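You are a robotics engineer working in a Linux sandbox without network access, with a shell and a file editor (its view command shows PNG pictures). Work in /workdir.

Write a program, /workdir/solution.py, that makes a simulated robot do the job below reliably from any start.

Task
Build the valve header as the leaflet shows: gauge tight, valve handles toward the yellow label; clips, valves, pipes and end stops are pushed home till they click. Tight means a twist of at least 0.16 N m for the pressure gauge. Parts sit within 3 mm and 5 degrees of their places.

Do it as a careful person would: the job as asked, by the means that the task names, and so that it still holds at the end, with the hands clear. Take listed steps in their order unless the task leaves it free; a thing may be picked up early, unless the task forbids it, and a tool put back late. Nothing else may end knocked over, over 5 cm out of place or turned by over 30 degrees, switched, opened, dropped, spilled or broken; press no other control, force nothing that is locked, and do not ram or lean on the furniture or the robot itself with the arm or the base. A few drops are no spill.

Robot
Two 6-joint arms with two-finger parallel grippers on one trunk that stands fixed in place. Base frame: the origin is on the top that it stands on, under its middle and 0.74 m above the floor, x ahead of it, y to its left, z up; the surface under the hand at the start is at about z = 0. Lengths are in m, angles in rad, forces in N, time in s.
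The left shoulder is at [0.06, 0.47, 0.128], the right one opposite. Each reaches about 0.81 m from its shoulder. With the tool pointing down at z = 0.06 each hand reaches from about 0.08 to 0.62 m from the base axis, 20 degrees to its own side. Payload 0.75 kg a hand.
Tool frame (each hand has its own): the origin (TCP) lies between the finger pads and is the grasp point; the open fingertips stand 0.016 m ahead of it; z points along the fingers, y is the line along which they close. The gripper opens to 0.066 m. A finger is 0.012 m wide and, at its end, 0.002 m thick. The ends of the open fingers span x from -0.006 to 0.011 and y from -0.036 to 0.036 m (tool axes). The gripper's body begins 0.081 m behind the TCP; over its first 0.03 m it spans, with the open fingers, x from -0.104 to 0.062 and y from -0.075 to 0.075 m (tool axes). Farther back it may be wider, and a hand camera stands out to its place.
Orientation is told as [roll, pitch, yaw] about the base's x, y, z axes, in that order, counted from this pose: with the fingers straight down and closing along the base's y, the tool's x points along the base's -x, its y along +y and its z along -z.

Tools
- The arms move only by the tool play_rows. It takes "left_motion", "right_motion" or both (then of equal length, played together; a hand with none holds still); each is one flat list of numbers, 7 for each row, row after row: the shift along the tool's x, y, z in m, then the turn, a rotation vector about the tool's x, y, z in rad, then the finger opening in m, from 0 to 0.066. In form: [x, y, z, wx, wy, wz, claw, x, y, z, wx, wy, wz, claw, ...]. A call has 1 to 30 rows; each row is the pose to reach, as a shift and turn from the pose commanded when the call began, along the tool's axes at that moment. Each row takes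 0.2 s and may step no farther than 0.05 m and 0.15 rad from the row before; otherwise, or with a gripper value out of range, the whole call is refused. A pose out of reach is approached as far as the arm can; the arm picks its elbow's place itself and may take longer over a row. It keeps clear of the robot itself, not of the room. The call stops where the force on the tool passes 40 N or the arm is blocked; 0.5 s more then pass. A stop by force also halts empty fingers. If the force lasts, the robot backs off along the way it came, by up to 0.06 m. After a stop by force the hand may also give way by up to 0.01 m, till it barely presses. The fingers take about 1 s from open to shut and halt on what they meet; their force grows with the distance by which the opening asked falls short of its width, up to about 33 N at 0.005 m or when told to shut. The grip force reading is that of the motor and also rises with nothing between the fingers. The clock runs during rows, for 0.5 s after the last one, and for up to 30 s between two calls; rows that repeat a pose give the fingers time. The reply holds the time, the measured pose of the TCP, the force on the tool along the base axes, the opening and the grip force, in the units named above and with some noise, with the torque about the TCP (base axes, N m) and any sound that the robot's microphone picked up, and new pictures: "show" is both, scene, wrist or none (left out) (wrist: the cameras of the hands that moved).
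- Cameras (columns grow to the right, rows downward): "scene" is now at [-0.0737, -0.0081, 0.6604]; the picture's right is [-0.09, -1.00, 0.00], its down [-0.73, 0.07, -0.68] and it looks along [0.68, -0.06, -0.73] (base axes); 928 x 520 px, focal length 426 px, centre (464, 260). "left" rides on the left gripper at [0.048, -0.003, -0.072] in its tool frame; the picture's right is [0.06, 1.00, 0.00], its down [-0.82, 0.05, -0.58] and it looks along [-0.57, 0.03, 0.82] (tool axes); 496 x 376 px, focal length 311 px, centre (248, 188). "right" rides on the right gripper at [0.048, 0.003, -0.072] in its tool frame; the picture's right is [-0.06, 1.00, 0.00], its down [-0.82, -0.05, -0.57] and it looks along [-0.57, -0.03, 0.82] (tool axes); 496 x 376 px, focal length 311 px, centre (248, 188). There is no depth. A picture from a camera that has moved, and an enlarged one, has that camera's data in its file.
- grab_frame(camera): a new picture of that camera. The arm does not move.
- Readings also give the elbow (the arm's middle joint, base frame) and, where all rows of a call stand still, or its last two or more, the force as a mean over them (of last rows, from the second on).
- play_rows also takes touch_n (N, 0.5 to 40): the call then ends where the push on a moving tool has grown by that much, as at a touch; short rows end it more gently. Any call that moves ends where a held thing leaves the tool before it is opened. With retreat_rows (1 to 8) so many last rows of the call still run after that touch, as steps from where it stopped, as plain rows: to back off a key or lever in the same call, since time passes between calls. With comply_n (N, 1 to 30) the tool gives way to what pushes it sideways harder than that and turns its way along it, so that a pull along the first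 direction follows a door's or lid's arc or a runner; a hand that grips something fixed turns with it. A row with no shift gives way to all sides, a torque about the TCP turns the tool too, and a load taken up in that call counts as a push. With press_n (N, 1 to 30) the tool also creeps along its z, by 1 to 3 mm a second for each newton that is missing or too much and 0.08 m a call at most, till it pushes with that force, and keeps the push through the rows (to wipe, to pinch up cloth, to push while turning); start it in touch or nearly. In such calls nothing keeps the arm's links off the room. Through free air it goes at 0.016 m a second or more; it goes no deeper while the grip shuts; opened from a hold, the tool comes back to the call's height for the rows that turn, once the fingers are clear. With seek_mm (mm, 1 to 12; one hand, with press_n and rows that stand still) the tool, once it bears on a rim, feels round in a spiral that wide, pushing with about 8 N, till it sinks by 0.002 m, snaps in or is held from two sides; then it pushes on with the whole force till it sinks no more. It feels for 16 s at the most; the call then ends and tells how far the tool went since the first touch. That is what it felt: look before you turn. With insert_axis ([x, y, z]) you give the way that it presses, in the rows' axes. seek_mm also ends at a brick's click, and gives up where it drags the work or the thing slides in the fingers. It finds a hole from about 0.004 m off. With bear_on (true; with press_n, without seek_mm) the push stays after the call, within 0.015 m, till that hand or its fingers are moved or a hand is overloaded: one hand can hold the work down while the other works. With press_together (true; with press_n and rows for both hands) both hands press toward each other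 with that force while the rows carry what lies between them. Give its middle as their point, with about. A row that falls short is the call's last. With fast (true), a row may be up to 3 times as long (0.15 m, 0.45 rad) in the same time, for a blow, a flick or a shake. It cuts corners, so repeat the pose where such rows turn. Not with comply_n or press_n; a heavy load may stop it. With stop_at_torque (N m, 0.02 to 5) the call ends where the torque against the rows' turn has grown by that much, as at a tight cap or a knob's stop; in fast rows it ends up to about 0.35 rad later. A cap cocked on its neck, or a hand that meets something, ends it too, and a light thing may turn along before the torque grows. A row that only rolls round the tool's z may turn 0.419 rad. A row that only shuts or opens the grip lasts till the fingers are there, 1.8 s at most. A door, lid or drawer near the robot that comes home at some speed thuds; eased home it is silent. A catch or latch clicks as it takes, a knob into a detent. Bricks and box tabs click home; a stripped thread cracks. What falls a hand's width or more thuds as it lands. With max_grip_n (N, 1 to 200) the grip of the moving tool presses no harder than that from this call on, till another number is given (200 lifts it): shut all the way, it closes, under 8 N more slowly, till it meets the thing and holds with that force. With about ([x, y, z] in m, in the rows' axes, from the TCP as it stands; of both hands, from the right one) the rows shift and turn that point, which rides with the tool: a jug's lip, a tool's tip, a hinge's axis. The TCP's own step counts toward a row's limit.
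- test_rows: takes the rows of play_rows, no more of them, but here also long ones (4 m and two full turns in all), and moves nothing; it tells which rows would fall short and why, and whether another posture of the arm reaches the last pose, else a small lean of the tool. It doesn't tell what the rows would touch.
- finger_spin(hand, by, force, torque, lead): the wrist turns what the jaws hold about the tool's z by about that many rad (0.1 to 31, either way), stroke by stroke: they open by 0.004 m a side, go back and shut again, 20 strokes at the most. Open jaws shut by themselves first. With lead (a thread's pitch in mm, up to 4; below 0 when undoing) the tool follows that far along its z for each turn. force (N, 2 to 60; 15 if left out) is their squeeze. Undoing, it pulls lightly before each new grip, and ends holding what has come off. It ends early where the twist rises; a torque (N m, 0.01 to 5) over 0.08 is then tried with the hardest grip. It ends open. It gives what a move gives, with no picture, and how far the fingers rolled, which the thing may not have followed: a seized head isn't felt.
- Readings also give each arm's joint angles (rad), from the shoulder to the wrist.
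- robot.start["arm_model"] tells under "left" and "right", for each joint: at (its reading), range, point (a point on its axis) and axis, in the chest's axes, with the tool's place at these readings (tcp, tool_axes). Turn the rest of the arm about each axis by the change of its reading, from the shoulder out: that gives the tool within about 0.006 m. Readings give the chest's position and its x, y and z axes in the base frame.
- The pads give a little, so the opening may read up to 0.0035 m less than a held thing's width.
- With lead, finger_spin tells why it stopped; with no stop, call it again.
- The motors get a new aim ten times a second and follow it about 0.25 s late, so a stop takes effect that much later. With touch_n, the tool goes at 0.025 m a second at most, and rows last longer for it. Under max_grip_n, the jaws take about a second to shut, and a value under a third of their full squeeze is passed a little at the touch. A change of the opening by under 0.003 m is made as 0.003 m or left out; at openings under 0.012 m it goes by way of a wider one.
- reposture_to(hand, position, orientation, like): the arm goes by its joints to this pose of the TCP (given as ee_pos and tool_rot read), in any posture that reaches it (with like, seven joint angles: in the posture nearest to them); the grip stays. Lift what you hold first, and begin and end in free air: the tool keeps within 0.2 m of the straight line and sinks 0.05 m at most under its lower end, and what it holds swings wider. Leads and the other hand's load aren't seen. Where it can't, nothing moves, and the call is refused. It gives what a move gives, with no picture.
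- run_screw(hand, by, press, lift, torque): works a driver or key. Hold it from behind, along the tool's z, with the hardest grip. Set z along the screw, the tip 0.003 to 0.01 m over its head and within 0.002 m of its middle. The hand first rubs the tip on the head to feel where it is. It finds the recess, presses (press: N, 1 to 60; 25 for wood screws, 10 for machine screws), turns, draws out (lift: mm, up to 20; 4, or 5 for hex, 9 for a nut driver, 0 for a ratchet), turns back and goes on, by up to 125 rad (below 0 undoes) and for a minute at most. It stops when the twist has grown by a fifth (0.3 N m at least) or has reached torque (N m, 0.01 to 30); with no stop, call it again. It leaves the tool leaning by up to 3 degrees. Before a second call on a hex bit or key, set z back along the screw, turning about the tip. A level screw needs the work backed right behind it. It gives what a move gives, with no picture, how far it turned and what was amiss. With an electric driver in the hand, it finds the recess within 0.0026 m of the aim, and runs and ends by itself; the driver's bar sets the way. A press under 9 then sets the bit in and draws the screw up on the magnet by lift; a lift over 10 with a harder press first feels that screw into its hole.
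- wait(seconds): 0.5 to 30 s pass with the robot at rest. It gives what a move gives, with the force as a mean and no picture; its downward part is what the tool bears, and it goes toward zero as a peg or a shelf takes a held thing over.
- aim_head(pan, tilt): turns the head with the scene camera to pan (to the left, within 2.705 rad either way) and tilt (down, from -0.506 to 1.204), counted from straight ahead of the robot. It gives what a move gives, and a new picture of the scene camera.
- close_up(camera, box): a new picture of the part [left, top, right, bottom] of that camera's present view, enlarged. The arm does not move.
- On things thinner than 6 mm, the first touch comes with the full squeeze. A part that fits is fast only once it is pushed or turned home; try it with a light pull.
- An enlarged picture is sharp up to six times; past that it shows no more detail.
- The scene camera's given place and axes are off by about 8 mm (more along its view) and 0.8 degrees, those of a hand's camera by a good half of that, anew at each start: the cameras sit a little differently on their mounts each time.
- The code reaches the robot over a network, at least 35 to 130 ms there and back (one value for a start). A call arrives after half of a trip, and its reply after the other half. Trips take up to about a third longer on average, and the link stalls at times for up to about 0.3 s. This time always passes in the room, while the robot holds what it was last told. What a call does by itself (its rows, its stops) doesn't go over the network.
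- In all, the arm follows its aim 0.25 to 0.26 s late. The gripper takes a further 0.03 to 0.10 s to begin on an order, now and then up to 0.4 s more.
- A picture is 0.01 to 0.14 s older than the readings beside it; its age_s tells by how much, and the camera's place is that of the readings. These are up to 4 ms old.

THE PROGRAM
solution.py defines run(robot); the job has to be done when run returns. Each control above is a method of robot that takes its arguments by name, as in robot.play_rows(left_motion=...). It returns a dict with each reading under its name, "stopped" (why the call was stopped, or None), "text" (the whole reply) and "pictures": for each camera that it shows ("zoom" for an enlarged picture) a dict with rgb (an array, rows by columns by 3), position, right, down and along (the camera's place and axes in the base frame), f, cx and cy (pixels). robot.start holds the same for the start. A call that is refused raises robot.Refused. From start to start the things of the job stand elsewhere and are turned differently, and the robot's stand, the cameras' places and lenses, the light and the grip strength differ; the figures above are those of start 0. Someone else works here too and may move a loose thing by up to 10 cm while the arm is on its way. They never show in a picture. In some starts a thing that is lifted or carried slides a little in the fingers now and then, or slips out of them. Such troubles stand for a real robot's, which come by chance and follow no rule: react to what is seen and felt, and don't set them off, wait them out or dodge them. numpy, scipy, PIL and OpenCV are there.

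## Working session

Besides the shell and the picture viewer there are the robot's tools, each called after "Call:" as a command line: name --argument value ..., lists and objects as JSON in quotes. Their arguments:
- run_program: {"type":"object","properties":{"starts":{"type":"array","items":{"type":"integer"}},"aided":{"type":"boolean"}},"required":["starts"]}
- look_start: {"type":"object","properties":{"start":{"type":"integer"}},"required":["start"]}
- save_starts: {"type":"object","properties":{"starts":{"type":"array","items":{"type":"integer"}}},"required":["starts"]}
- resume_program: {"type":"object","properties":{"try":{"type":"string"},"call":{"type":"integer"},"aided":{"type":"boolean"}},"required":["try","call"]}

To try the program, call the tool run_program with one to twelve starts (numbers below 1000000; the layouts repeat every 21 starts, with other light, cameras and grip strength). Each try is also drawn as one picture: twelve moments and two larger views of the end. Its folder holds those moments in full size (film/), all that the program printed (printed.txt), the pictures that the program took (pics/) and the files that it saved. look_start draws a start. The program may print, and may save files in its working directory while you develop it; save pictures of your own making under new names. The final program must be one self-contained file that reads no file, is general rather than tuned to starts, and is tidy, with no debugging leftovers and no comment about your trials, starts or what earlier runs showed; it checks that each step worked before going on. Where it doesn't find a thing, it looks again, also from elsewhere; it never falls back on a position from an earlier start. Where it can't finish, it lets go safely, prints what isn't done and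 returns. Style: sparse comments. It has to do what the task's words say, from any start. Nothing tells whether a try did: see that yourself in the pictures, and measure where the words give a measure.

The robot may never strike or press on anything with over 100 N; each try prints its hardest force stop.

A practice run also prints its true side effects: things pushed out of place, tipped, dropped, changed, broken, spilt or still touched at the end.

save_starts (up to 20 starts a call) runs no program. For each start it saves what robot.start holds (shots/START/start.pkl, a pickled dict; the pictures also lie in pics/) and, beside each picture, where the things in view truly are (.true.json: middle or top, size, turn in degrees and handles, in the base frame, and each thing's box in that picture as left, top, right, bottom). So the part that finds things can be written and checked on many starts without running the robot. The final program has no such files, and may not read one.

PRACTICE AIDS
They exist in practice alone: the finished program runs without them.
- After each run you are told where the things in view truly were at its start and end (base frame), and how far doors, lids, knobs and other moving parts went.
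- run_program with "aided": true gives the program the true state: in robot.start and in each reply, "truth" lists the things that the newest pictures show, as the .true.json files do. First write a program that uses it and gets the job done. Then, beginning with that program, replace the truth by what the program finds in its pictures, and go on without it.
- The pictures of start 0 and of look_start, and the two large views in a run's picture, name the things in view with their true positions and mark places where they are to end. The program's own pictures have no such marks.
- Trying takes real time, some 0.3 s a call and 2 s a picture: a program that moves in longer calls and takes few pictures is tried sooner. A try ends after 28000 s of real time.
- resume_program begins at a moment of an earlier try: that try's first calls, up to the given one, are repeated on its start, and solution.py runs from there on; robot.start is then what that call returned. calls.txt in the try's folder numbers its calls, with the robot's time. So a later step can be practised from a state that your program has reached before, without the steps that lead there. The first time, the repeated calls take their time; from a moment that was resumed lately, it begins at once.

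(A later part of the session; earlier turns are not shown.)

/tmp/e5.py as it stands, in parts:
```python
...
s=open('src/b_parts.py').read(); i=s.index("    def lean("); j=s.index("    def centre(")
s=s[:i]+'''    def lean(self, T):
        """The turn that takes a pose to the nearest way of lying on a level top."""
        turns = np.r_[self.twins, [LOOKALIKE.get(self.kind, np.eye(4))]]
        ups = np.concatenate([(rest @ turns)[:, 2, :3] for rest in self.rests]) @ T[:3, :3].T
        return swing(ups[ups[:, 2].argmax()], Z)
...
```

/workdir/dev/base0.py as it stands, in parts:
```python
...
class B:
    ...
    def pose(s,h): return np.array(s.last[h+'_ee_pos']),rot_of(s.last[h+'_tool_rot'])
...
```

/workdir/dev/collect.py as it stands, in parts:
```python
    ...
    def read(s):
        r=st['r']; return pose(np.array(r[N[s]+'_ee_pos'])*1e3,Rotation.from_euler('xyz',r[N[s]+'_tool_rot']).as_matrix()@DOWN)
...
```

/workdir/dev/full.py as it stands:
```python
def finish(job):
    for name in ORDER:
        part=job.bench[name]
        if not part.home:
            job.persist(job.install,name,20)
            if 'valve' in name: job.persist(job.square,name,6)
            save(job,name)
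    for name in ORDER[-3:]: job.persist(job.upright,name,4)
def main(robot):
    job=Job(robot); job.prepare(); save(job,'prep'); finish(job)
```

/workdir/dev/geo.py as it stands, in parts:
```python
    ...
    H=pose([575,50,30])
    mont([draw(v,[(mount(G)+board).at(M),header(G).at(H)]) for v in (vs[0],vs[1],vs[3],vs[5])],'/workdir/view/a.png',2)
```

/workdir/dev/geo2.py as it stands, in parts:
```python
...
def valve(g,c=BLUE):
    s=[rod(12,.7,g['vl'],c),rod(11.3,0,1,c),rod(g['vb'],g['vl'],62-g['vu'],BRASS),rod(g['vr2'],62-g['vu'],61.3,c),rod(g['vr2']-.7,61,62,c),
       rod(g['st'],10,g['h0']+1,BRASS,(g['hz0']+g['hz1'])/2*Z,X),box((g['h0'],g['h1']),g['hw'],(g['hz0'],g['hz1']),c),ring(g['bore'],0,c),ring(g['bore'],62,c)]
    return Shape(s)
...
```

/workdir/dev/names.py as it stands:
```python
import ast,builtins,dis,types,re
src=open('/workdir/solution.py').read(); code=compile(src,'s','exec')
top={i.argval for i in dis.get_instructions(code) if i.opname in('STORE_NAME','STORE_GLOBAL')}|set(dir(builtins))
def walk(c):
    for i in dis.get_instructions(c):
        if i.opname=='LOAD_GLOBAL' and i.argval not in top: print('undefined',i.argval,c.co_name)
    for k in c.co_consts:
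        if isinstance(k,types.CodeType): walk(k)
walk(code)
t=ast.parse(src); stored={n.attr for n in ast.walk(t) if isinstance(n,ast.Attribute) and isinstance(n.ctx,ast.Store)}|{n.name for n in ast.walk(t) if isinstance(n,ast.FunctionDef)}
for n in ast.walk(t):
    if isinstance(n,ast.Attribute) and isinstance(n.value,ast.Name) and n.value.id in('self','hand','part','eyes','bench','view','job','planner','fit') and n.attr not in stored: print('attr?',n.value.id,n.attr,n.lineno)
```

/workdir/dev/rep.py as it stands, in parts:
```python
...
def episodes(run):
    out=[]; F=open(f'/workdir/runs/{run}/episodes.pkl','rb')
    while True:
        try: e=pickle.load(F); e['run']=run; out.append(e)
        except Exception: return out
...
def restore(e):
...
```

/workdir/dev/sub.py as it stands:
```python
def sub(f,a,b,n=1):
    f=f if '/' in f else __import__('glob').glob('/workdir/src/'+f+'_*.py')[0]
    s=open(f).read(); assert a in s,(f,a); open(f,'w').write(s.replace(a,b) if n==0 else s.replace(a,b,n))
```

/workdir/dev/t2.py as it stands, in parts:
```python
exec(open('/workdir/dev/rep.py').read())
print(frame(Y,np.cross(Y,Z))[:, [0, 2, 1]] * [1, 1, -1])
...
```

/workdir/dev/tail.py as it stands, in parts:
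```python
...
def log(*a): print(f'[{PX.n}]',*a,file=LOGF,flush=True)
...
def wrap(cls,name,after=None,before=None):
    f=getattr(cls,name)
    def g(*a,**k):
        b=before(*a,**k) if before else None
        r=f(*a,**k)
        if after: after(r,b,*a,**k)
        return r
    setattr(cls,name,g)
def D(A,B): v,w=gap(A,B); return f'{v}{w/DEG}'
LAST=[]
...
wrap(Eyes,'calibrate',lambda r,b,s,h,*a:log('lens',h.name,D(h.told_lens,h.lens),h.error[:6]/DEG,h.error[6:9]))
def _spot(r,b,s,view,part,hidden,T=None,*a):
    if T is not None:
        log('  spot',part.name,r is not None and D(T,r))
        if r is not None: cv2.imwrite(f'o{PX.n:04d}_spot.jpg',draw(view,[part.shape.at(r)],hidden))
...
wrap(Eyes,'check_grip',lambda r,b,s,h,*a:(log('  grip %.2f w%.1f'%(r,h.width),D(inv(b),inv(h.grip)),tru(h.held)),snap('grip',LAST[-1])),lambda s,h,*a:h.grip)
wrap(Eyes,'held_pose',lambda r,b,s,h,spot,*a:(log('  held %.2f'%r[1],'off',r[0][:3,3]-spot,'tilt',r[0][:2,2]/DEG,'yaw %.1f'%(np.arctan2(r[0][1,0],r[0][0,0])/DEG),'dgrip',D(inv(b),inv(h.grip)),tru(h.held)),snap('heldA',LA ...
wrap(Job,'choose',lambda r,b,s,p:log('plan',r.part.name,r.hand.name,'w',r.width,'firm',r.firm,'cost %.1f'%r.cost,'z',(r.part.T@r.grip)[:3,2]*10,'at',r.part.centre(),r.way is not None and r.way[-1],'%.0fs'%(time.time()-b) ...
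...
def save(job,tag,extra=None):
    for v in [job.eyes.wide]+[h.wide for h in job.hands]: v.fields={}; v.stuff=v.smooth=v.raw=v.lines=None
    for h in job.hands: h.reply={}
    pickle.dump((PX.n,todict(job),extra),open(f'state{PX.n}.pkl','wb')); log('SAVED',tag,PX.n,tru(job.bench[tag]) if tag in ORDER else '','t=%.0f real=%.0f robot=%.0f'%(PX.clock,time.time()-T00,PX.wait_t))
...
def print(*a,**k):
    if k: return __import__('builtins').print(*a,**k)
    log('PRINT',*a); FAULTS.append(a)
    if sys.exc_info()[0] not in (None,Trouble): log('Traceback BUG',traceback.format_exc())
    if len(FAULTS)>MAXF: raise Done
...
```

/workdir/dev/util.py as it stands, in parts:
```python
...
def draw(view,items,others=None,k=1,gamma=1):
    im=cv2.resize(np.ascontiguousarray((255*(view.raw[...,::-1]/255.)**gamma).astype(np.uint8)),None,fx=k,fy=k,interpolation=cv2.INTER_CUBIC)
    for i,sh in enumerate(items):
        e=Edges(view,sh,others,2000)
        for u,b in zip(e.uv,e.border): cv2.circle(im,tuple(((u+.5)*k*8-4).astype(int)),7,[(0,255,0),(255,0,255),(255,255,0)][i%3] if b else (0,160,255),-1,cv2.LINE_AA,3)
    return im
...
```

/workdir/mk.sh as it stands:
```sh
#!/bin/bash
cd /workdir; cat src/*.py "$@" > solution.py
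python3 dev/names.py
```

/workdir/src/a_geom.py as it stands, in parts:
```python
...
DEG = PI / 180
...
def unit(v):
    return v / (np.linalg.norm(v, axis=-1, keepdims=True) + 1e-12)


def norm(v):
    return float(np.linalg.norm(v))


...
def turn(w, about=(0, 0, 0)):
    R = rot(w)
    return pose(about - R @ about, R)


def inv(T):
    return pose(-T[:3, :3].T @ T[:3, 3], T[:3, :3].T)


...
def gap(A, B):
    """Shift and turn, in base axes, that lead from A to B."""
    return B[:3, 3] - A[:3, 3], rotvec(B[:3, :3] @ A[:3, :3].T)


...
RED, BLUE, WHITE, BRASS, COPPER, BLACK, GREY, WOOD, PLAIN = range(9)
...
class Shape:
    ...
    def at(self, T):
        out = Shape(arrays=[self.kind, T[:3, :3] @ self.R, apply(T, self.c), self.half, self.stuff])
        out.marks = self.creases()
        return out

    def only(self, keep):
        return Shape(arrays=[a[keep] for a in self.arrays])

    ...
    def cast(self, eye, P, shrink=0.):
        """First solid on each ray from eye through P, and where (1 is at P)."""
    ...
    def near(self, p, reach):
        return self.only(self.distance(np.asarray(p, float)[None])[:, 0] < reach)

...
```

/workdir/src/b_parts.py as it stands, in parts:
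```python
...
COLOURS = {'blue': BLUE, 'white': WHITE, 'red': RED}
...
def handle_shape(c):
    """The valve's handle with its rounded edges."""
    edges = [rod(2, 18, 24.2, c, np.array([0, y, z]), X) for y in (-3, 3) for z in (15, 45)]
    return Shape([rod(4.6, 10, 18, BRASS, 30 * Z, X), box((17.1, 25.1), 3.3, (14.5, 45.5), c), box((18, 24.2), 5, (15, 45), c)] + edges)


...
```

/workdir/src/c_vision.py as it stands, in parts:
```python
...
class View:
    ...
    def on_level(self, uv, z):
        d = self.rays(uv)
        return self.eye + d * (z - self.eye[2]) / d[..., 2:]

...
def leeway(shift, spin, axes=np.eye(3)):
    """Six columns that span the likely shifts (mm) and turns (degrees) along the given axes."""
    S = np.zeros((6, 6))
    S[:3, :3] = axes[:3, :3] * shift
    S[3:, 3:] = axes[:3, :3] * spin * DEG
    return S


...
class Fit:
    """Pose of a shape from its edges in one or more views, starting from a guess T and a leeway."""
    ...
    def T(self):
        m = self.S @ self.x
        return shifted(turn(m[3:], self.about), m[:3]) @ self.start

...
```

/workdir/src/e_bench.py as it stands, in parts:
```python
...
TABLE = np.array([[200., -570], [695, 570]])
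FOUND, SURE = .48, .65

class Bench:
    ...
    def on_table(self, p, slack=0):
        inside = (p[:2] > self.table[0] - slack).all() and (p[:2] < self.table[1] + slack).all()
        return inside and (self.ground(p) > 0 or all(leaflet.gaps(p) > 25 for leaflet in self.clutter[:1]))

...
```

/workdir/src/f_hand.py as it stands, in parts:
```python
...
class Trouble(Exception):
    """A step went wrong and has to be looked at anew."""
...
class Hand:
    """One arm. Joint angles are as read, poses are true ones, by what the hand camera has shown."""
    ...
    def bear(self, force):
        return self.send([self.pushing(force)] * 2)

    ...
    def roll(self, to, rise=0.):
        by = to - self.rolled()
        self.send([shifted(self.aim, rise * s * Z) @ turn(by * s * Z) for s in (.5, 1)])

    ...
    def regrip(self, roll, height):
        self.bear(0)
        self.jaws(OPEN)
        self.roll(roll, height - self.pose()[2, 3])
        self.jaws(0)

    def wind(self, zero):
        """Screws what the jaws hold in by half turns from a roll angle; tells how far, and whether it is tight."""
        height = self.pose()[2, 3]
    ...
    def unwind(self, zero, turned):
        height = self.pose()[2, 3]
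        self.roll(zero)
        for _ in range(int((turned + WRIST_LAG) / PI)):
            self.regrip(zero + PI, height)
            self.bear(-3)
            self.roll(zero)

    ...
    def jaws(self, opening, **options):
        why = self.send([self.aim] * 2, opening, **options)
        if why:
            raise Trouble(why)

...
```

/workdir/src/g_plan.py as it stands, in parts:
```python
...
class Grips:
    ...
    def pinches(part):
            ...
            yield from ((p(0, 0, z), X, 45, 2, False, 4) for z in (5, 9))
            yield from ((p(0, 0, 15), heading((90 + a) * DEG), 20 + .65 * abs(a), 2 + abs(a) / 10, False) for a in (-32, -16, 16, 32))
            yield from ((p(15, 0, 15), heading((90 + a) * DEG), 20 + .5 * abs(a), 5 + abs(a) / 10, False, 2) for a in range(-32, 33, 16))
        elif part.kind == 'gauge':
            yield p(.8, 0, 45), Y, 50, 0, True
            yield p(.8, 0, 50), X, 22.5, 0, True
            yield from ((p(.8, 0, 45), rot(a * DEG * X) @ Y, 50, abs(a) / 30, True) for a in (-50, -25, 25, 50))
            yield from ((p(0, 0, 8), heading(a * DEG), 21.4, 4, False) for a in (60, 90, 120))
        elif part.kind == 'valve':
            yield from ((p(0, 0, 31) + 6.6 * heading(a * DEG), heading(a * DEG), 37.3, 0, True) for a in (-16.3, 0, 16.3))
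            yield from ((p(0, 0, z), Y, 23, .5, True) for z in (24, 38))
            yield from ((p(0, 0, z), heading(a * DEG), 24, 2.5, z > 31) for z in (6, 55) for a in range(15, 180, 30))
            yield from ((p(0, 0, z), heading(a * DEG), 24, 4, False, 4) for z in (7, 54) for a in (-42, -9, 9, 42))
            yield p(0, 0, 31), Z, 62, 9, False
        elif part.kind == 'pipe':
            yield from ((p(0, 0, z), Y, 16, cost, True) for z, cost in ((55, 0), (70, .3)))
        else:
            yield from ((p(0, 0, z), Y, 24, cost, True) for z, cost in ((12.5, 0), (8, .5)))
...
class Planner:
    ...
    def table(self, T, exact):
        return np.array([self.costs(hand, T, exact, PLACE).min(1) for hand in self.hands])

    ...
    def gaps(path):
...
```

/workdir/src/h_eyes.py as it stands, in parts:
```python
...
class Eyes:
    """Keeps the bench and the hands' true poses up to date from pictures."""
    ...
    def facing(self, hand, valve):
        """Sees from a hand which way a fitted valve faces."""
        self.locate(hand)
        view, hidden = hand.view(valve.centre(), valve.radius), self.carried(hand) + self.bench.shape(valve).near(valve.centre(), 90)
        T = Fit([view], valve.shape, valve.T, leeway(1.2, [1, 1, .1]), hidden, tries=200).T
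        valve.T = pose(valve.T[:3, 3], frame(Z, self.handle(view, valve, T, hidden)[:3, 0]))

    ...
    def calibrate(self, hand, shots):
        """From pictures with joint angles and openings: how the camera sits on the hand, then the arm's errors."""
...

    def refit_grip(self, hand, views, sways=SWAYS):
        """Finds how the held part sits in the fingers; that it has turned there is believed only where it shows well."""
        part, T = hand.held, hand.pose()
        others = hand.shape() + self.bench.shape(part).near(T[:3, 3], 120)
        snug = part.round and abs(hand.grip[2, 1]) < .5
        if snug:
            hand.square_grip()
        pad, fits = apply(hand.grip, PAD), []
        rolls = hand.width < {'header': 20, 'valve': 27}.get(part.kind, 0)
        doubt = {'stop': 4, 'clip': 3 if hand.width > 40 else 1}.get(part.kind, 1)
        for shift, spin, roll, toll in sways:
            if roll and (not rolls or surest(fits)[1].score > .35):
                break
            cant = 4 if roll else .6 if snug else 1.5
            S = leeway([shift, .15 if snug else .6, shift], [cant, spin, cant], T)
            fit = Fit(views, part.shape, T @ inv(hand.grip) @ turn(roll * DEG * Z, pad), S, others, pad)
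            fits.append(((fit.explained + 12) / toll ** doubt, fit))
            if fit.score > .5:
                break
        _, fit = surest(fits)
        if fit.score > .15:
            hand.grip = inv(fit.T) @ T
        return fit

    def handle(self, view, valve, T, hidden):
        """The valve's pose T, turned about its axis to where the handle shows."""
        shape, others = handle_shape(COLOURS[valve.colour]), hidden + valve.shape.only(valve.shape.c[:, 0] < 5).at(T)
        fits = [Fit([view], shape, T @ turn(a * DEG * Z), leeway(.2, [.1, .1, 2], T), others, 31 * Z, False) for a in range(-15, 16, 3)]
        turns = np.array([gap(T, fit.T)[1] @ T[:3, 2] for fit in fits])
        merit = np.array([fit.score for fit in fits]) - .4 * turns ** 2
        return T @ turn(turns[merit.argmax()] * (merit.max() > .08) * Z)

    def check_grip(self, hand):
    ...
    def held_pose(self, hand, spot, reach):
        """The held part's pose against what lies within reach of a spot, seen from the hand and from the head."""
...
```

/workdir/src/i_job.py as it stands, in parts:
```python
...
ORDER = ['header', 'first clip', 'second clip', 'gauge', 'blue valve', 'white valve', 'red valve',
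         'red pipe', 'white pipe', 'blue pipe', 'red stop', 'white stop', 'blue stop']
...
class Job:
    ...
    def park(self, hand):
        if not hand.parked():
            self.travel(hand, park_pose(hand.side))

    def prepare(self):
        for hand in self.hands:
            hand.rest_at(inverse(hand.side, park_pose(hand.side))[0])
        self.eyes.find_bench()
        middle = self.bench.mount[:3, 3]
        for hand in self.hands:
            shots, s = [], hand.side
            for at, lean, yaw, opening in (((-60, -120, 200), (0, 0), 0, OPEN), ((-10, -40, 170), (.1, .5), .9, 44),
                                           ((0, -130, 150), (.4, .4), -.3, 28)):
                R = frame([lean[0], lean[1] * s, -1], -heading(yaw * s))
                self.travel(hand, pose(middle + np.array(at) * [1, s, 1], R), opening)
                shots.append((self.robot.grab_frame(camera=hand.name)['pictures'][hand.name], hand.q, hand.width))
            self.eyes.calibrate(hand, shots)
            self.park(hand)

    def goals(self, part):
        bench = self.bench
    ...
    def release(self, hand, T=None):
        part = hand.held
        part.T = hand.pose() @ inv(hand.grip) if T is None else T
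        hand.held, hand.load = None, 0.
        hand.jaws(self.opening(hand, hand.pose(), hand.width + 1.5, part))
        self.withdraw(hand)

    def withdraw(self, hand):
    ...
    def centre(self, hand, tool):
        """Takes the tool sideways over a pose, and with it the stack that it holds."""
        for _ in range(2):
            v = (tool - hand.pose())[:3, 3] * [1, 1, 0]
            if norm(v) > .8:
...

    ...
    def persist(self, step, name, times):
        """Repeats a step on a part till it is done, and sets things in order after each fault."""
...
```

```bash
cd /workdir; cat dev/sub.py; cat > dev/e1.py <<'EOF'
exec(open('dev/sub.py').read())
sub('f','''        self.roll(roll, height - self.pose()[2, 3])
        self.jaws(0)
''','''        self.roll(roll, height - self.pose()[2, 3])
        self.jaws(0)
        if self.width < self.span - 8:
            raise Trouble('it is no longer between the fingers')
''')
sub('f','''            self.bear(-3)
''','''            self.bear(0)
''')
sub('h','''    def handle(self, view, valve, T, hidden):
        """The valve's pose T, turned about its axis to where the handle shows."""
        shape, others = handle_shape(COLOURS[valve.colour]), hidden + valve.shape.only(valve.shape.c[:, 0] < 5).at(T)
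        fits = [Fit([view], shape, T @ turn(a * DEG * Z), leeway(.2, [.1, .1, 2], T), others, 31 * Z, False) for a in range(-15, 16, 3)]
        turns = np.array([gap(T, fit.T)[1] @ T[:3, 2] for fit in fits])
        merit = np.array([fit.score for fit in fits]) - .4 * turns ** 2
        return T @ turn(turns[merit.argmax()] * (merit.max() > .08) * Z)
''','''    def swivel(self, view, part, T, hidden):
        """The pose T, turned about the round body to where a valve's handle or the gauge's stem shows."""
        if part.kind == 'valve':
            shape, body, axis, middle = handle_shape(COLOURS[part.colour]), part.shape.c[:, 0] < 5, Z, 31 * Z
        else:
            shape, body, axis, middle = part.shape.only(part.shape.stuff == BRASS), part.shape.stuff != BRASS, X, 45 * Z
        others, S = hidden + part.shape.only(body).at(T), leeway(.2, .1 + 1.9 * axis, T)
        fits = [Fit([view], shape, T @ turn(a * DEG * axis, middle), S, others, middle, False) for a in range(-15, 16, 3)]
        turns = np.array([gap(T, fit.T)[1] @ T[:3, :3] @ axis for fit in fits])
        merit = np.array([fit.score for fit in fits]) - .4 * turns ** 2
        return T @ turn(turns[merit.argmax()] * (merit.max() > .08) * axis, middle)
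''')
sub('h','''        if part.kind == 'valve':
            hand.grip = inv(self.handle(''','''        if part.kind == 'valve' or part.kind == 'gauge' and hand.width > 40:
            hand.grip = inv(self.swivel(''')
sub('h','self.handle(view, valve, T, hidden)','self.swivel(view, valve, T, hidden)')
sub('h','''    def refit_grip(self''','''    def balance(self, hand):
        """Sets a hand camera's gains anew by the bare table top, which glares less than the plywood."""
        view = hand.view()
        uv = np.mgrid[:view.size[0]:6, :view.size[1]:6].reshape(2, -1).T
        P, rgb = view.on_level(uv, 0), view.raw[uv[:, 1], uv[:, 0]]
        bare = ((P[:, :2] > self.bench.table[0] + 20) & (P[:, :2] < self.bench.table[1] - 20)).all(1)
        bare &= ((self.bench.shape() + hand.shape()).cast(view.eye, P)[1] > .999) & (rgb.max(1) < 250) & (rgb.min(1) > 70)
        if bare.sum() > 150:
            gain = TABLE_TINT / np.median(rgb[bare] / rgb[bare, 1:2], 0)
            hand.gain = gain / gain.min()

    def refit_grip(self''')
sub('e','''FOUND, SURE = .48, .65''','''TABLE_TINT = np.array([.915, 1, .975])
FOUND, SURE = .48, .65''')
sub('e','leaflet.gaps(p) > 25 for','leaflet.gaps(p) > 25 - slack for')
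sub('i','''            self.eyes.calibrate(hand, shots)
            self.park(hand)
''','''            self.eyes.calibrate(hand, shots)
            self.park(hand)
            self.eyes.balance(hand)
''')
EOF
python3 dev/e1.py; ./mk.sh dev/tail.py dev/full.py; head -5 dev/util.py; cat > dev/t3.py <<'EOF'
exec(open('/workdir/dev/rep.py').read())
import glob
ims=[]; old=Eyes.swivel
def sw(s,view,part,T,hidden):
    A=old(s,view,part,T,hidden); sh=part.shape.only(part.shape.stuff==BRASS)
    sc=[Fit([view],sh,B,leeway(.1,.1),hidden+part.shape.only(part.shape.stuff!=BRASS).at(B),45*Z,False) for B in (T,A)]
    print(run,e['n'],'turn %.1f'%(norm(gap(T,A)[1])/DEG),'%.2f %.2f n%d'%(sc[0].score,sc[1].score,sc[1].count),flush=True)
    im=draw(view,[part.shape.at(T),part.shape.at(A)]); cv2.putText(im,f"{run[9:]} {e['n']}",(5,20),0,.7,(0,0,255),2); ims.append((norm(gap(T,A)[1]),im)); return A
Eyes.swivel=sw
for f in sorted(glob.glob('runs/0[67]*/episodes.pkl')):
    run=f.split('/')[1]
    if run[:3] not in('065','067','068','073'): continue
    for e in episodes(run):
        if e['name']=='held_pose':
            job,a,k=restore(e)
            if a[0].held.kind=='gauge':
                if a[0].width<40: print(run,e['n'],'flat'); continue
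                job.eyes.held_pose(*a,**k)
ims=[i for _,i in sorted(ims,key=lambda x:-x[0])][:12]
cv2.imwrite('view/a.png',cv2.resize(np.vstack([np.hstack(ims[i:i+4]) for i in (0,4,8)]),None,fx=.85,fy=.85))
EOF
python3 dev/t3.py 2>&1 | tail -70
```

```text
def sub(f,a,b,n=1):
    f=f if '/' in f else __import__('glob').glob('/workdir/src/'+f+'_*.py')[0]
    s=open(f).read(); assert a in s,(f,a); open(f,'w').write(s.replace(a,b) if n==0 else s.replace(a,b,n))
import sys,glob,json,pickle,time
sys.path.insert(0,'/workdir/dev')
for f in sorted(glob.glob('/workdir/src/*.py')): exec(compile(open(f).read(),f,'exec'))
from mont import mont
np.set_printoptions(precision=2,suppress=True,linewidth=170)
065_start1057 159 flat
065_start1057 162 flat
065_start1057 165 flat
065_start1059 200 turn 0.8 0.17 0.19 n37
065_start1059 203 turn 1.0 0.16 0.18 n35
065_start1059 206 turn 0.0 0.19 0.19 n35
065_start106 244 turn 0.0 0.00 0.00 n0
065_start110 159 turn 0.0 0.00 0.00 n0
065_start110 162 turn 0.0 0.00 0.00 n0
065_start110 165 turn 0.0 0.00 0.00 n0
065_start123 214 flat
065_start123 217 flat
065_start124 198 turn 2.9 0.07 0.09 n0
065_start129 185 turn 0.0 0.15 0.15 n24
065_start129 188 turn 0.0 0.15 0.15 n24
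067_start1061 247 flat
067_start1061 250 flat
067_start1061 253 flat
067_start221 240 turn 2.9 0.09 0.09 n0
067_start221 243 turn 0.0 0.07 0.07 n0
067_start221 246 turn 0.0 0.08 0.08 n0
067_start224 244 flat
067_start224 247 flat
067_start224 250 flat
067_start225 153 turn 0.0 0.22 0.22 n32
067_start225 156 turn 1.2 0.22 0.22 n32
067_start225 159 turn 0.1 0.20 0.21 n31
067_start226 212 turn 0.0 0.17 0.18 n28
067_start227 179 turn 0.1 0.14 0.15 n31
067_start227 182 turn 0.0 0.15 0.15 n31
067_start230 201 turn 0.0 0.15 0.15 n20
067_start230 204 turn 0.0 0.14 0.14 n20
067_start242 188 turn 0.1 0.14 0.15 n0
068_start1061 237 turn 0.0 0.07 0.07 n0
068_start221 208 turn 0.0 0.06 0.06 n0
068_start221 211 turn 3.3 0.04 0.08 n0
068_start300 177 turn 2.3 0.11 0.12 n19
068_start300 180 turn 0.0 0.12 0.11 n19
068_start300 183 turn 0.0 0.12 0.12 n19
068_start301 149 turn 0.1 0.13 0.12 n0
068_start301 152 turn 0.0 0.15 0.14 n0
068_start303 214 turn 0.0 0.14 0.14 n21
068_start304 220 turn 0.0 0.11 0.12 n18
068_start304 223 turn 0.0 0.12 0.12 n18
068_start304 226 turn 0.0 0.12 0.12 n18
068_start306 228 turn 0.2 0.09 0.09 n0
073_start400 259 turn 2.2 0.11 0.11 n17
073_start400 262 turn 1.0 0.09 0.11 n17
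073_start402 213 turn 0.0 0.13 0.12 n18
073_start402 781 turn 0.0 0.05 0.05 n0
073_start402 784 turn 0.0 0.03 0.03 n0
073_start402 787 turn 0.0 0.05 0.05 n0
073_start405 175 turn 7.9 0.02 0.16 n21
073_start405 191 turn 8.3 0.03 0.15 n22
073_start405 194 turn 8.9 0.03 0.14 n21
073_start405 269 flat
073_start405 272 flat
073_start405 275 flat
073_start407 196 turn 2.1 0.10 0.10 n16
073_start407 212 turn 0.0 0.08 0.08 n16
073_start407 215 turn 0.0 0.09 0.09 n16
073_start409 246 turn 0.0 0.17 0.17 n27
073_start409 249 turn 0.0 0.20 0.20 n27
073_start409 252 turn 0.0 0.21 0.21 n27
073_start411 184 turn 0.0 0.06 0.06 n0
073_start411 187 turn 0.0 0.07 0.07 n0
073_start416 199 turn 0.1 0.17 0.17 n29
073_start416 202 turn 0.0 0.17 0.17 n29
073_start419 188 turn 2.3 0.06 0.10 n18
073_start419 191 turn 0.0 0.10 0.11 n18
```

View /workdir/view/a.png

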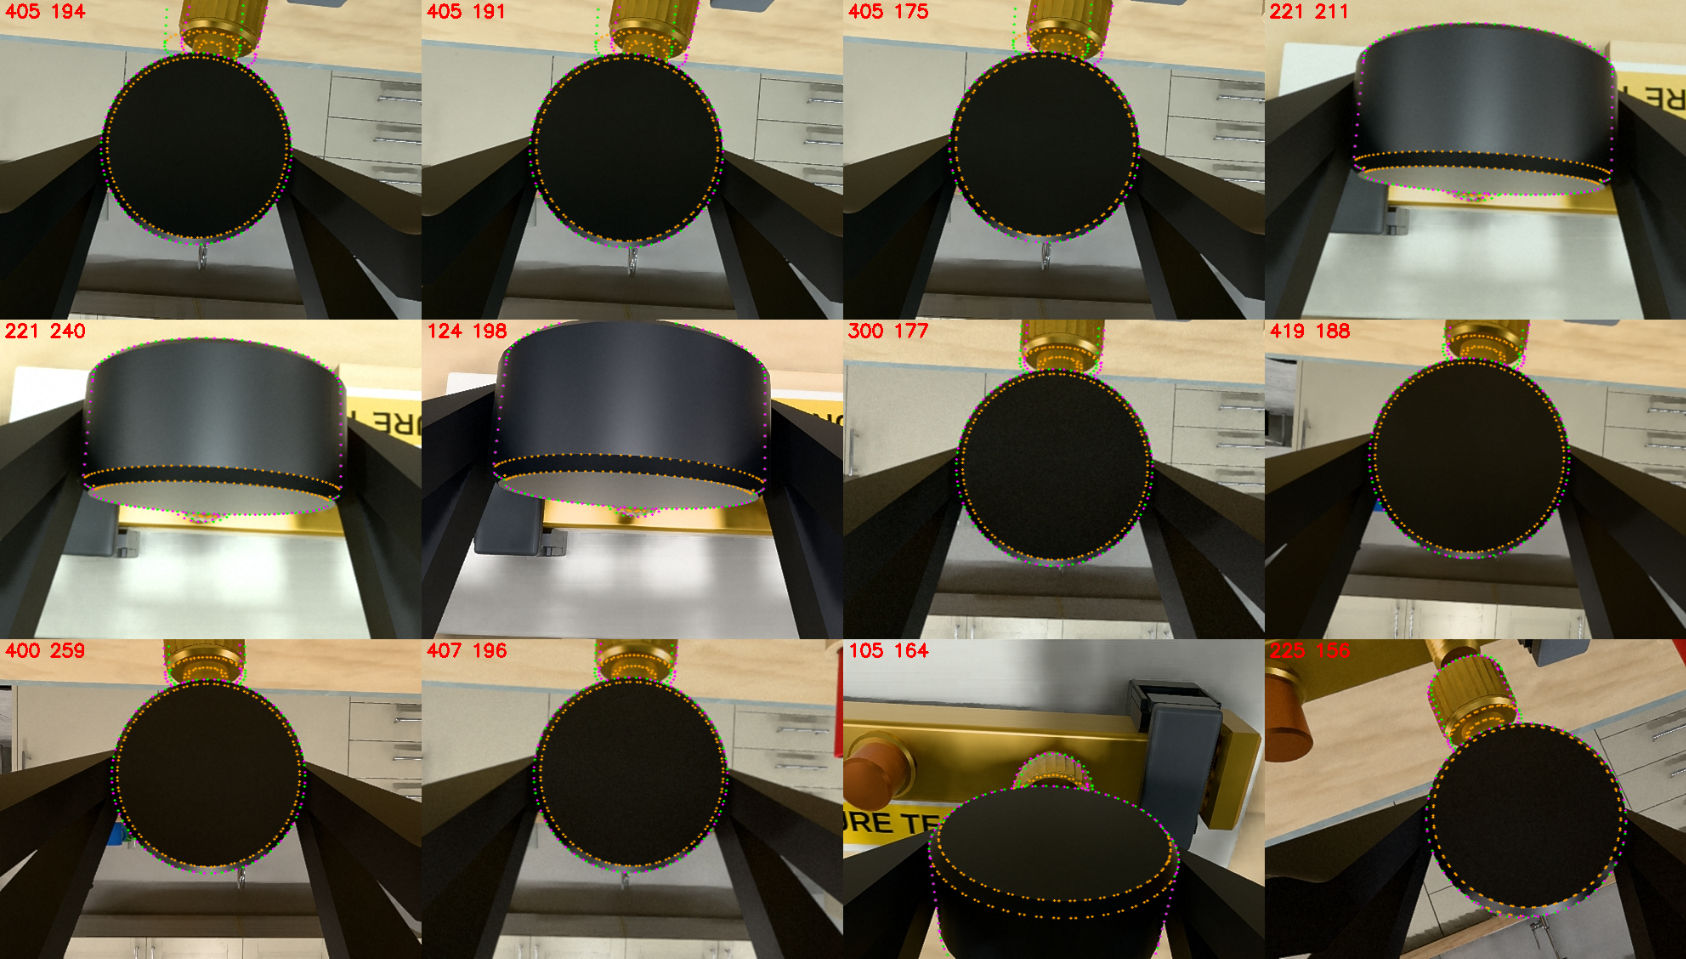

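```bash
cd /workdir; cat > dev/e1.py <<'EOF'
exec(open('dev/sub.py').read())
sub('h','''        if part.kind == 'valve' or part.kind == 'gauge' and hand.width > 40:
            hand.grip = inv(self.swivel(near, part, hand.pose() @ inv(hand.grip), grip.others)) @ hand.pose()
        T = hand.pose() @ inv(hand.grip)
''','''        T = hand.pose() @ inv(hand.grip)
        if part.kind == 'valve' or part.kind == 'gauge' and abs(unit(near.eye - part.centre(T)) @ T[:3, 0]) > .5:
            T = self.swivel(near, part, T, grip.others)
            hand.grip = inv(T) @ hand.pose()
''')
sub('dev/tail.py',"-11*(h.held.kind=='valve')","-11*(LAST[-2].shape is not h.held.shape)")
sub('dev/tail.py',"def _spot(","wrap(Eyes,'balance',lambda r,b,s,h:log('NOTE gain',h.name,(b*100).round(),(h.gain*100).round()),lambda s,h:h.gain*np.ones(3))\nwrap(Eyes,'swivel',lambda r,b,s,v,p,T,o:log('  swivel',p.name,D(T,r)))\ndef _spot(")
EOF
python3 dev/e1.py; python3 dev/t3.py 2>&1 | awk '{printf "%s %s %s %s | ", $1,$2,$4,$7}' | sed 's/_start/_/g' | fold -w 200
cat > dev/y.py <<'EOF'
_wind=Hand.wind; NW=[]
def wind(s,zero):
    turned,tight=_wind(s,zero); NW.append(1)
    if tight and len(NW)==1:
        log('NOTE forced rewind'); s.unwind(zero,turned); log('NOTE unwound z %.1f'%s.pose()[2,3]); turned,tight=_wind(s,zero)
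    return turned,tight
Hand.wind=wind
def finish(job):
    for name in ORDER[:4]:
        job.persist(job.install,name,20); save(job,name)
EOF
./mk.sh dev/tail.py dev/full.py dev/y.py
```

```text
065_105 164 1.8 n0 | 065_105 167 0.1 n0 | 065_105 170 0.0 n0 | 065_1057 159   | 065_1057 162   | 065_1057 165   | 065_1059 200 0.8 n37 | 065_1059 203 1.0 n35 | 065_1059 206 0.0 n35 | 065_123 214   | 0
65_123 217   | 065_129 185 0.0 n24 | 065_129 188 0.0 n24 | 067_1061 247   | 067_1061 250   | 067_1061 253   | 067_224 244   | 067_224 247   | 067_224 250   | 067_225 153 0.0 n32 | 067_225 156 1.2 n32 
| 067_225 159 0.1 n31 | 067_226 212 0.0 n28 | 067_227 179 0.1 n31 | 067_227 182 0.0 n31 | 067_230 201 0.0 n20 | 067_230 204 0.0 n20 | 068_300 177 2.3 n19 | 068_300 180 0.0 n19 | 068_300 183 0.0 n19 | 
068_303 214 0.0 n21 | 068_304 220 0.0 n18 | 068_304 223 0.0 n18 | 068_304 226 0.0 n18 | 073_400 259 2.2 n17 | 073_400 262 1.0 n17 | 073_402 213 0.0 n18 | 073_405 175 7.9 n21 | 073_405 191 8.3 n22 | 07
3_405 194 8.9 n21 | 073_405 269   | 073_405 272   | 073_405 275   | 073_407 196 2.1 n16 | 073_407 212 0.0 n16 | 073_407 215 0.0 n16 | 073_409 246 0.0 n27 | 073_409 249 0.0 n27 | 073_409 252 0.0 n27 | 
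073_416 199 0.1 n29 | 073_416 202 0.0 n29 | 073_419 188 2.3 n18 | 073_419 191 0.0 n18 | 
```

Call:
run_program --starts '[402,405,411,409,407,1061,420,424]'

```text
start 402: the program ran to its end; ended at 723 s after 414 calls; force stops 0; side effects: none; picture: runs/074_start402/film.png
truly, at the start (base frame, m): brass header middle [0.602, -0.031, 0.039], turned -97.0 degrees; saddle clip middle [0.505, -0.343, 0.024], turned 177.0 degrees; saddle clip middle [0.552, 0.254, 0.024], turned 165.0 degrees; pressure gauge middle [0.58, 0.166, 0.025], turned -101.0 degrees; red push-fit valve middle [0.462, -0.308, 0.024], turned -64.0 degrees; white push-fit valve middle [0.594, -0.325, 0.024], turned 47.0 degrees; blue push-fit valve middle [0.306, -0.13, 0.019], turned 148.0 degrees; red pipe length middle [0.52, 0.185, 0.057], turned 90.0 degrees; white pipe length middle [0.445, 0.185, 0.057], turned 90.0 degrees; blue pipe length middle [0.37, 0.185, 0.057], turned 90.0 degrees; red end stop middle [0.395, -0.444, 0.011], turned 89.0 degrees; white end stop middle [0.528, 0.355, 0.011], turned -92.0 degrees; blue end stop middle [0.665, -0.264, 0.012], turned 93.0 degrees; leaflet middle [0.176, -0.058, 0.133], turned 87.0 degrees; header mount middle [0.425, -0.05, 0.042], turned 90.0 degrees; valve header board middle [0.485, -0.05, 0.016], turned 90.0 degrees
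truly, at the end (base frame, m): brass header middle [0.425, -0.061, 0.066], turned 90.0 degrees; saddle clip middle [0.424, -0.176, 0.068], turned -90.0 degrees; saddle clip middle [0.425, 0.074, 0.068], turned -90.0 degrees; pressure gauge middle [0.425, 0.034, 0.107], turned 90.0 degrees; red push-fit valve middle [0.462, -0.308, 0.024], turned -64.0 degrees; white push-fit valve middle [0.594, -0.325, 0.024], turned 47.0 degrees; blue push-fit valve middle [0.306, -0.13, 0.019], turned 148.0 degrees; red pipe length middle [0.52, 0.185, 0.057], turned 90.0 degrees; white pipe length middle [0.445, 0.185, 0.057], turned 90.0 degrees; blue pipe length middle [0.37, 0.185, 0.057], turned 90.0 degrees; red end stop middle [0.395, -0.444, 0.011], turned 89.0 degrees; white end stop middle [0.528, 0.355, 0.011], turned -92.0 degrees; blue end stop middle [0.665, -0.264, 0.012], turned 93.0 degrees; scrap tray middle [0.3, 0.395, 0.013], turned 90.0 degrees

start 405: the program ran to its end; ended at 690 s after 399 calls; force stops 0; side effects: none; picture: runs/074_start405/film.png
truly, at the start (base frame, m): brass header middle [0.612, -0.021, 0.039], turned -71.0 degrees; saddle clip middle [0.48, -0.338, 0.024], turned -6.0 degrees; saddle clip middle [0.369, 0.25, 0.024], turned -40.0 degrees; pressure gauge middle [0.579, 0.245, 0.025], turned -124.0 degrees; red push-fit valve middle [0.64, -0.354, 0.024], turned 6.0 degrees; white push-fit valve middle [0.436, -0.314, 0.024], turned 103.0 degrees; blue push-fit valve middle [0.309, -0.241, 0.02], turned 142.0 degrees; red pipe length middle [0.52, 0.185, 0.057], turned 90.0 degrees; white pipe length middle [0.445, 0.185, 0.057], turned 90.0 degrees; blue pipe length middle [0.37, 0.185, 0.057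], turned 90.0 degrees; red end stop middle [0.561, -0.38, 0.025], turned 157.0 degrees; white end stop middle [0.53, 0.337, 0.011], turned 172.0 degrees; blue end stop middle [0.357, -0.426, 0.011], turned 57.0 degrees; leaflet middle [0.166, -0.066, 0.133], turned 91.0 degrees; header mount middle [0.425, -0.05, 0.042], turned 90.0 degrees; valve header board middle [0.485, -0.05, 0.016], turned 90.0 degrees
truly, at the end (base frame, m): brass header middle [0.424, -0.058, 0.066], turned 90.0 degrees; saddle clip middle [0.425, -0.174, 0.068], turned 91.0 degrees; saddle clip middle [0.423, 0.076, 0.068], turned -90.0 degrees; pressure gauge middle [0.424, 0.037, 0.107], turned 90.0 degrees; red push-fit valve middle [0.64, -0.354, 0.023], turned 5.0 degrees; white push-fit valve middle [0.436, -0.314, 0.024], turned 103.0 degrees; blue push-fit valve middle [0.308, -0.24, 0.02], turned 141.0 degrees; red pipe length middle [0.52, 0.185, 0.057], turned 90.0 degrees; white pipe length middle [0.445, 0.185, 0.057], turned 90.0 degrees; blue pipe length middle [0.37, 0.185, 0.057], turned 90.0 degrees; red end stop middle [0.561, -0.38, 0.025], turned 157.0 degrees; white end stop middle [0.53, 0.337, 0.011], turned 172.0 degrees; blue end stop middle [0.357, -0.426, 0.011], turned 57.0 degrees; scrap tray middle [0.3, 0.395, 0.013], turned 90.0 degrees

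start 411: the program ran to its end; ended at 765 s after 438 calls; force stops 0; side effects: none; picture: runs/074_start411/film.png
truly, at the start (base frame, m): brass header middle [0.615, -0.001, 0.039], turned -97.0 degrees; saddle clip middle [0.621, -0.244, 0.024], turned -169.0 degrees; saddle clip middle [0.6, 0.19, 0.024], turned 90.0 degrees; pressure gauge middle [0.635, 0.252, 0.025], turned -42.0 degrees; red push-fit valve middle [0.515, -0.311, 0.025], turned 82.0 degrees; white push-fit valve middle [0.515, -0.242, 0.024], turned -119.0 degrees; blue push-fit valve middle [0.344, -0.251, 0.024], turned -155.0 degrees; red pipe length middle [0.52, 0.185, 0.057], turned 90.0 degrees; white pipe length middle [0.445, 0.185, 0.057], turned 90.0 degrees; blue pipe length middle [0.37, 0.185, 0.057], turned 90.0 degrees; red end stop middle [0.671, -0.313, 0.011], turned -117.0 degrees; white end stop middle [0.526, 0.237, 0.025], turned 19.0 degrees; blue end stop middle [0.539, -0.374, 0.025], turned -83.0 degrees; leaflet middle [0.187, -0.023, 0.133], turned 87.0 degrees; header mount middle [0.425, -0.05, 0.042], turned 90.0 degrees; valve header board middle [0.485, -0.05, 0.016], turned 90.0 degrees
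truly, at the end (base frame, m): brass header middle [0.424, -0.058, 0.066], turned 89.0 degrees; saddle clip middle [0.423, -0.174, 0.068], turned -91.0 degrees; saddle clip middle [0.426, 0.076, 0.068], turned 89.0 degrees; pressure gauge middle [0.426, 0.037, 0.107], turned 90.0 degrees; red push-fit valve middle [0.515, -0.311, 0.024], turned 82.0 degrees; white push-fit valve middle [0.515, -0.242, 0.024], turned -119.0 degrees; blue push-fit valve middle [0.344, -0.251, 0.024], turned -155.0 degrees; red pipe length middle [0.52, 0.185, 0.057], turned 90.0 degrees; white pipe length middle [0.445, 0.185, 0.057], turned 90.0 degrees; blue pipe length middle [0.37, 0.185, 0.057], turned 90.0 degrees; red end stop middle [0.671, -0.313, 0.011], turned -117.0 degrees; white end stop middle [0.526, 0.237, 0.025], turned 19.0 degrees; blue end stop middle [0.539, -0.374, 0.025], turned -83.0 degrees; scrap tray middle [0.3, 0.395, 0.013], turned 90.0 degrees

start 409: the program ran to its end; ended at 818 s after 452 calls; force stops 0; side effects: none; picture: runs/074_start409/film.png
truly, at the start (base frame, m): brass header middle [0.629, -0.014, 0.039], turned -99.0 degrees; saddle clip middle [0.452, -0.242, 0.024], turned -57.0 degrees; saddle clip middle [0.599, 0.246, 0.024], turned 175.0 degrees; pressure gauge middle [0.585, 0.19, 0.025], turned -117.0 degrees; red push-fit valve middle [0.387, -0.255, 0.024], turned -75.0 degrees; white push-fit valve middle [0.561, -0.248, 0.024], turned 127.0 degrees; blue push-fit valve middle [0.331, -0.124, 0.024], turned 80.0 degrees; red pipe length middle [0.52, 0.285, 0.057], turned 90.0 degrees; white pipe length middle [0.445, 0.285, 0.057], turned 90.0 degrees; blue pipe length middle [0.37,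 0.285, 0.057], turned 90.0 degrees; red end stop middle [0.445, -0.313, 0.011], turned -26.0 degrees; white end stop middle [0.53, 0.378, 0.025], turned -107.0 degrees; blue end stop middle [0.253, -0.349, 0.012], turned -41.0 degrees; leaflet middle [0.173, 0.05, 0.133], turned 93.0 degrees; header mount middle [0.425, 0.05, 0.042], turned 90.0 degrees; valve header board middle [0.485, 0.05, 0.016], turned 90.0 degrees
truly, at the end (base frame, m): brass header middle [0.424, 0.042, 0.066], turned 90.0 degrees; saddle clip middle [0.424, -0.074, 0.068], turned -90.0 degrees; saddle clip middle [0.424, 0.176, 0.068], turned 90.0 degrees; pressure gauge middle [0.424, 0.137, 0.107], turned 90.0 degrees; red push-fit valve middle [0.387, -0.255, 0.024], turned -75.0 degrees; white push-fit valve middle [0.561, -0.248, 0.024], turned 127.0 degrees; blue push-fit valve middle [0.331, -0.124, 0.024], turned 80.0 degrees; red pipe length middle [0.52, 0.285, 0.057], turned 90.0 degrees; white pipe length middle [0.445, 0.285, 0.057], turned 90.0 degrees; blue pipe length middle [0.37, 0.285, 0.057], turned 90.0 degrees; red end stop middle [0.445, -0.313, 0.011], turned -26.0 degrees; white end stop middle [0.53, 0.378, 0.025], turned -107.0 degrees; blue end stop middle [0.253, -0.349, 0.012], turned -41.0 degrees; scrap tray middle [0.3, 0.495, 0.013], turned 90.0 degrees

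start 407: the program ran to its end; ended at 749 s after 416 calls; force stops 0; side effects: none; picture: runs/074_start407/film.png
truly, at the start (base frame, m): brass header middle [0.575, 0.041, 0.039], turned 90.0 degrees; saddle clip middle [0.594, -0.251, 0.024], turned 176.0 degrees; saddle clip middle [0.567, 0.255, 0.024], turned -136.0 degrees; pressure gauge middle [0.629, 0.338, 0.025], turned -42.0 degrees; red push-fit valve middle [0.465, -0.234, 0.024], turned -92.0 degrees; white push-fit valve middle [0.625, -0.164, 0.024], turned -180.0 degrees; blue push-fit valve middle [0.332, -0.026, 0.024], turned 78.0 degrees; red pipe length middle [0.52, 0.285, 0.057], turned 90.0 degrees; white pipe length middle [0.445, 0.285, 0.057], turned 90.0 degrees; blue pipe length middle [0.37, 0.285, 0.057], turned 90.0 degrees; red end stop middle [0.521, -0.336, 0.011], turned -3.0 degrees; white end stop middle [0.391, 0.392, 0.025], turned -123.0 degrees; blue end stop middle [0.609, -0.312, 0.011], turned -119.0 degrees; leaflet middle [0.172, 0.031, 0.133], turned 90.0 degrees; header mount middle [0.425, 0.05, 0.042], turned 90.0 degrees; valve header board middle [0.485, 0.05, 0.016], turned 90.0 degrees
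truly, at the end (base frame, m): brass header middle [0.423, 0.043, 0.066], turned 90.0 degrees; saddle clip middle [0.424, -0.073, 0.068], turned -89.0 degrees; saddle clip middle [0.424, 0.177, 0.068], turned -91.0 degrees; pressure gauge middle [0.423, 0.138, 0.107], turned 89.0 degrees; red push-fit valve middle [0.464, -0.233, 0.024], turned -92.0 degrees; white push-fit valve middle [0.624, -0.163, 0.024], turned -180.0 degrees; blue push-fit valve middle [0.331, -0.025, 0.024], turned 78.0 degrees; red pipe length middle [0.52, 0.286, 0.057], turned 90.0 degrees; white pipe length middle [0.445, 0.286, 0.057], turned 90.0 degrees; blue pipe length middle [0.37, 0.286, 0.057], turned 90.0 degrees; red end stop middle [0.521, -0.336, 0.011], turned -3.0 degrees; white end stop middle [0.391, 0.393, 0.025], turned -123.0 degrees; blue end stop middle [0.609, -0.312, 0.011], turned -119.0 degrees; scrap tray middle [0.3, 0.495, 0.013], turned 90.0 degrees

start 1061: the program ran to its end; ended at 851 s after 476 calls; force stops 0; side effects: none; picture: runs/074_start1061/film.png
truly, at the start (base frame, m): brass header middle [0.575, 0.041, 0.039], turned 90.0 degrees; saddle clip middle [0.628, -0.052, 0.024], turned -66.0 degrees; saddle clip middle [0.621, 0.339, 0.024], turned -77.0 degrees; pressure gauge middle [0.538, 0.333, 0.025], turned 28.0 degrees; red push-fit valve middle [0.602, -0.174, 0.024], turned 118.0 degrees; white push-fit valve middle [0.48, -0.161, 0.024], turned 126.0 degrees; blue push-fit valve middle [0.328, -0.076, 0.024], turned -155.0 degrees; red pipe length middle [0.52, 0.285, 0.057], turned 90.0 degrees; white pipe length middle [0.445, 0.285, 0.057], turned 90.0 degrees; blue pipe length middle [0.37,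 0.285, 0.057], turned 90.0 degrees; red end stop middle [0.611, -0.265, 0.025], turned 134.0 degrees; white end stop middle [0.512, 0.412, 0.011], turned -117.0 degrees; blue end stop middle [0.301, -0.275, 0.011], turned 138.0 degrees; leaflet middle [0.172, 0.04, 0.133], turned 90.0 degrees; header mount middle [0.425, 0.05, 0.042], turned 90.0 degrees; valve header board middle [0.485, 0.05, 0.016], turned 90.0 degrees
truly, at the end (base frame, m): brass header middle [0.424, 0.043, 0.066], turned 90.0 degrees; saddle clip middle [0.425, -0.074, 0.068], turned 91.0 degrees; saddle clip middle [0.424, 0.176, 0.068], turned -90.0 degrees; pressure gauge middle [0.423, 0.138, 0.107], turned 90.0 degrees; red push-fit valve middle [0.602, -0.174, 0.024], turned 118.0 degrees; white push-fit valve middle [0.48, -0.16, 0.024], turned 126.0 degrees; blue push-fit valve middle [0.328, -0.076, 0.024], turned -155.0 degrees; red pipe length middle [0.52, 0.285, 0.057], turned 90.0 degrees; white pipe length middle [0.445, 0.285, 0.057], turned 90.0 degrees; blue pipe length middle [0.37, 0.285, 0.057], turned 90.0 degrees; red end stop middle [0.611, -0.265, 0.025], turned 134.0 degrees; white end stop middle [0.512, 0.412, 0.011], turned -117.0 degrees; blue end stop middle [0.301, -0.275, 0.011], turned 138.0 degrees; scrap tray middle [0.3, 0.495, 0.013], turned 90.0 degrees

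start 420: the program ran to its end; ended at 673 s after 384 calls; force stops 0; side effects: none; picture: runs/074_start420/film.png
truly, at the start (base frame, m): brass header middle [0.575, 0.041, 0.039], turned 90.0 degrees; saddle clip middle [0.558, -0.192, 0.024], turned -107.0 degrees; saddle clip middle [0.611, 0.258, 0.024], turned -19.0 degrees; pressure gauge middle [0.6, 0.36, 0.049], turned 90.0 degrees; red push-fit valve middle [0.599, -0.235, 0.024], turned 164.0 degrees; white push-fit valve middle [0.632, -0.054, 0.024], turned 69.0 degrees; blue push-fit valve middle [0.293, -0.196, 0.01], turned 173.0 degrees; red pipe length middle [0.52, 0.285, 0.057], turned 90.0 degrees; white pipe length middle [0.445, 0.285, 0.057], turned 90.0 degrees; blue pipe length middle [0.37, 0.285, 0.057], turned 90.0 degrees; red end stop middle [0.478, -0.335, 0.011], turned 102.0 degrees; white end stop middle [0.522, 0.369, 0.025], turned 15.0 degrees; blue end stop middle [0.482, -0.27, 0.025], turned -21.0 degrees; leaflet middle [0.168, -0.022, 0.133], turned 92.0 degrees; header mount middle [0.425, 0.05, 0.042], turned 90.0 degrees; valve header board middle [0.485, 0.05, 0.016], turned 90.0 degrees
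truly, at the end (base frame, m): brass header middle [0.423, 0.043, 0.066], turned 90.0 degrees; saddle clip middle [0.424, -0.073, 0.068], turned -90.0 degrees; saddle clip middle [0.423, 0.177, 0.068], turned -90.0 degrees; pressure gauge middle [0.423, 0.138, 0.107], turned 89.0 degrees; red push-fit valve middle [0.598, -0.235, 0.024], turned 164.0 degrees; white push-fit valve middle [0.632, -0.054, 0.024], turned 69.0 degrees; blue push-fit valve middle [0.293, -0.196, 0.01], turned 173.0 degrees; red pipe length middle [0.519, 0.286, 0.057], turned 90.0 degrees; white pipe length middle [0.444, 0.286, 0.057], turned 90.0 degrees; blue pipe length middle [0.369, 0.286, 0.057], turned 90.0 degrees; red end stop middle [0.478, -0.335, 0.011], turned 102.0 degrees; white end stop middle [0.521, 0.37, 0.025], turned 15.0 degrees; blue end stop middle [0.481, -0.269, 0.025], turned -22.0 degrees; scrap tray middle [0.3, 0.495, 0.013], turned 90.0 degrees

start 424: the program ran to its end; ended at 855 s after 479 calls; force stops 0; side effects: none; picture: runs/074_start424/film.png
truly, at the start (base frame, m): brass header middle [0.575, 0.041, 0.039], turned 90.0 degrees; saddle clip middle [0.639, -0.181, 0.016], turned -70.0 degrees; saddle clip middle [0.563, 0.321, 0.024], turned -178.0 degrees; pressure gauge middle [0.519, 0.201, 0.025], turned -136.0 degrees; red push-fit valve middle [0.632, -0.005, 0.024], turned -43.0 degrees; white push-fit valve middle [0.499, -0.244, 0.024], turned -42.0 degrees; blue push-fit valve middle [0.328, 0.11, 0.023], turned -179.0 degrees; red pipe length middle [0.52, 0.285, 0.057], turned 90.0 degrees; white pipe length middle [0.445, 0.285, 0.057], turned 90.0 degrees; blue pipe length middle [0.37, 0.285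, 0.057], turned 90.0 degrees; red end stop middle [0.642, -0.252, 0.025], turned -25.0 degrees; white end stop middle [0.41, 0.282, 0.025], turned 90.0 degrees; blue end stop middle [0.497, -0.322, 0.012], turned 179.0 degrees; leaflet middle [0.167, 0.143, 0.133], turned 93.0 degrees; header mount middle [0.425, 0.05, 0.042], turned 90.0 degrees; valve header board middle [0.485, 0.05, 0.016], turned 90.0 degrees
truly, at the end (base frame, m): brass header middle [0.424, 0.042, 0.066], turned 90.0 degrees; saddle clip middle [0.425, -0.074, 0.068], turned 90.0 degrees; saddle clip middle [0.424, 0.176, 0.068], turned -90.0 degrees; pressure gauge middle [0.424, 0.137, 0.107], turned 89.0 degrees; red push-fit valve middle [0.632, -0.005, 0.024], turned -43.0 degrees; white push-fit valve middle [0.499, -0.244, 0.024], turned -42.0 degrees; blue push-fit valve middle [0.328, 0.11, 0.023], turned -179.0 degrees; red pipe length middle [0.52, 0.285, 0.057], turned 90.0 degrees; white pipe length middle [0.57, 0.097, 0.057], turned 165.0 degrees; blue pipe length middle [0.37, 0.285, 0.057], turned 90.0 degrees; red end stop middle [0.642, -0.252, 0.025], turned -25.0 degrees; white end stop middle [0.41, 0.282, 0.025], turned 90.0 degrees; blue end stop middle [0.497, -0.322, 0.012], turned 179.0 degrees; scrap tray middle [0.3, 0.495, 0.013], turned 90.0 degrees
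```

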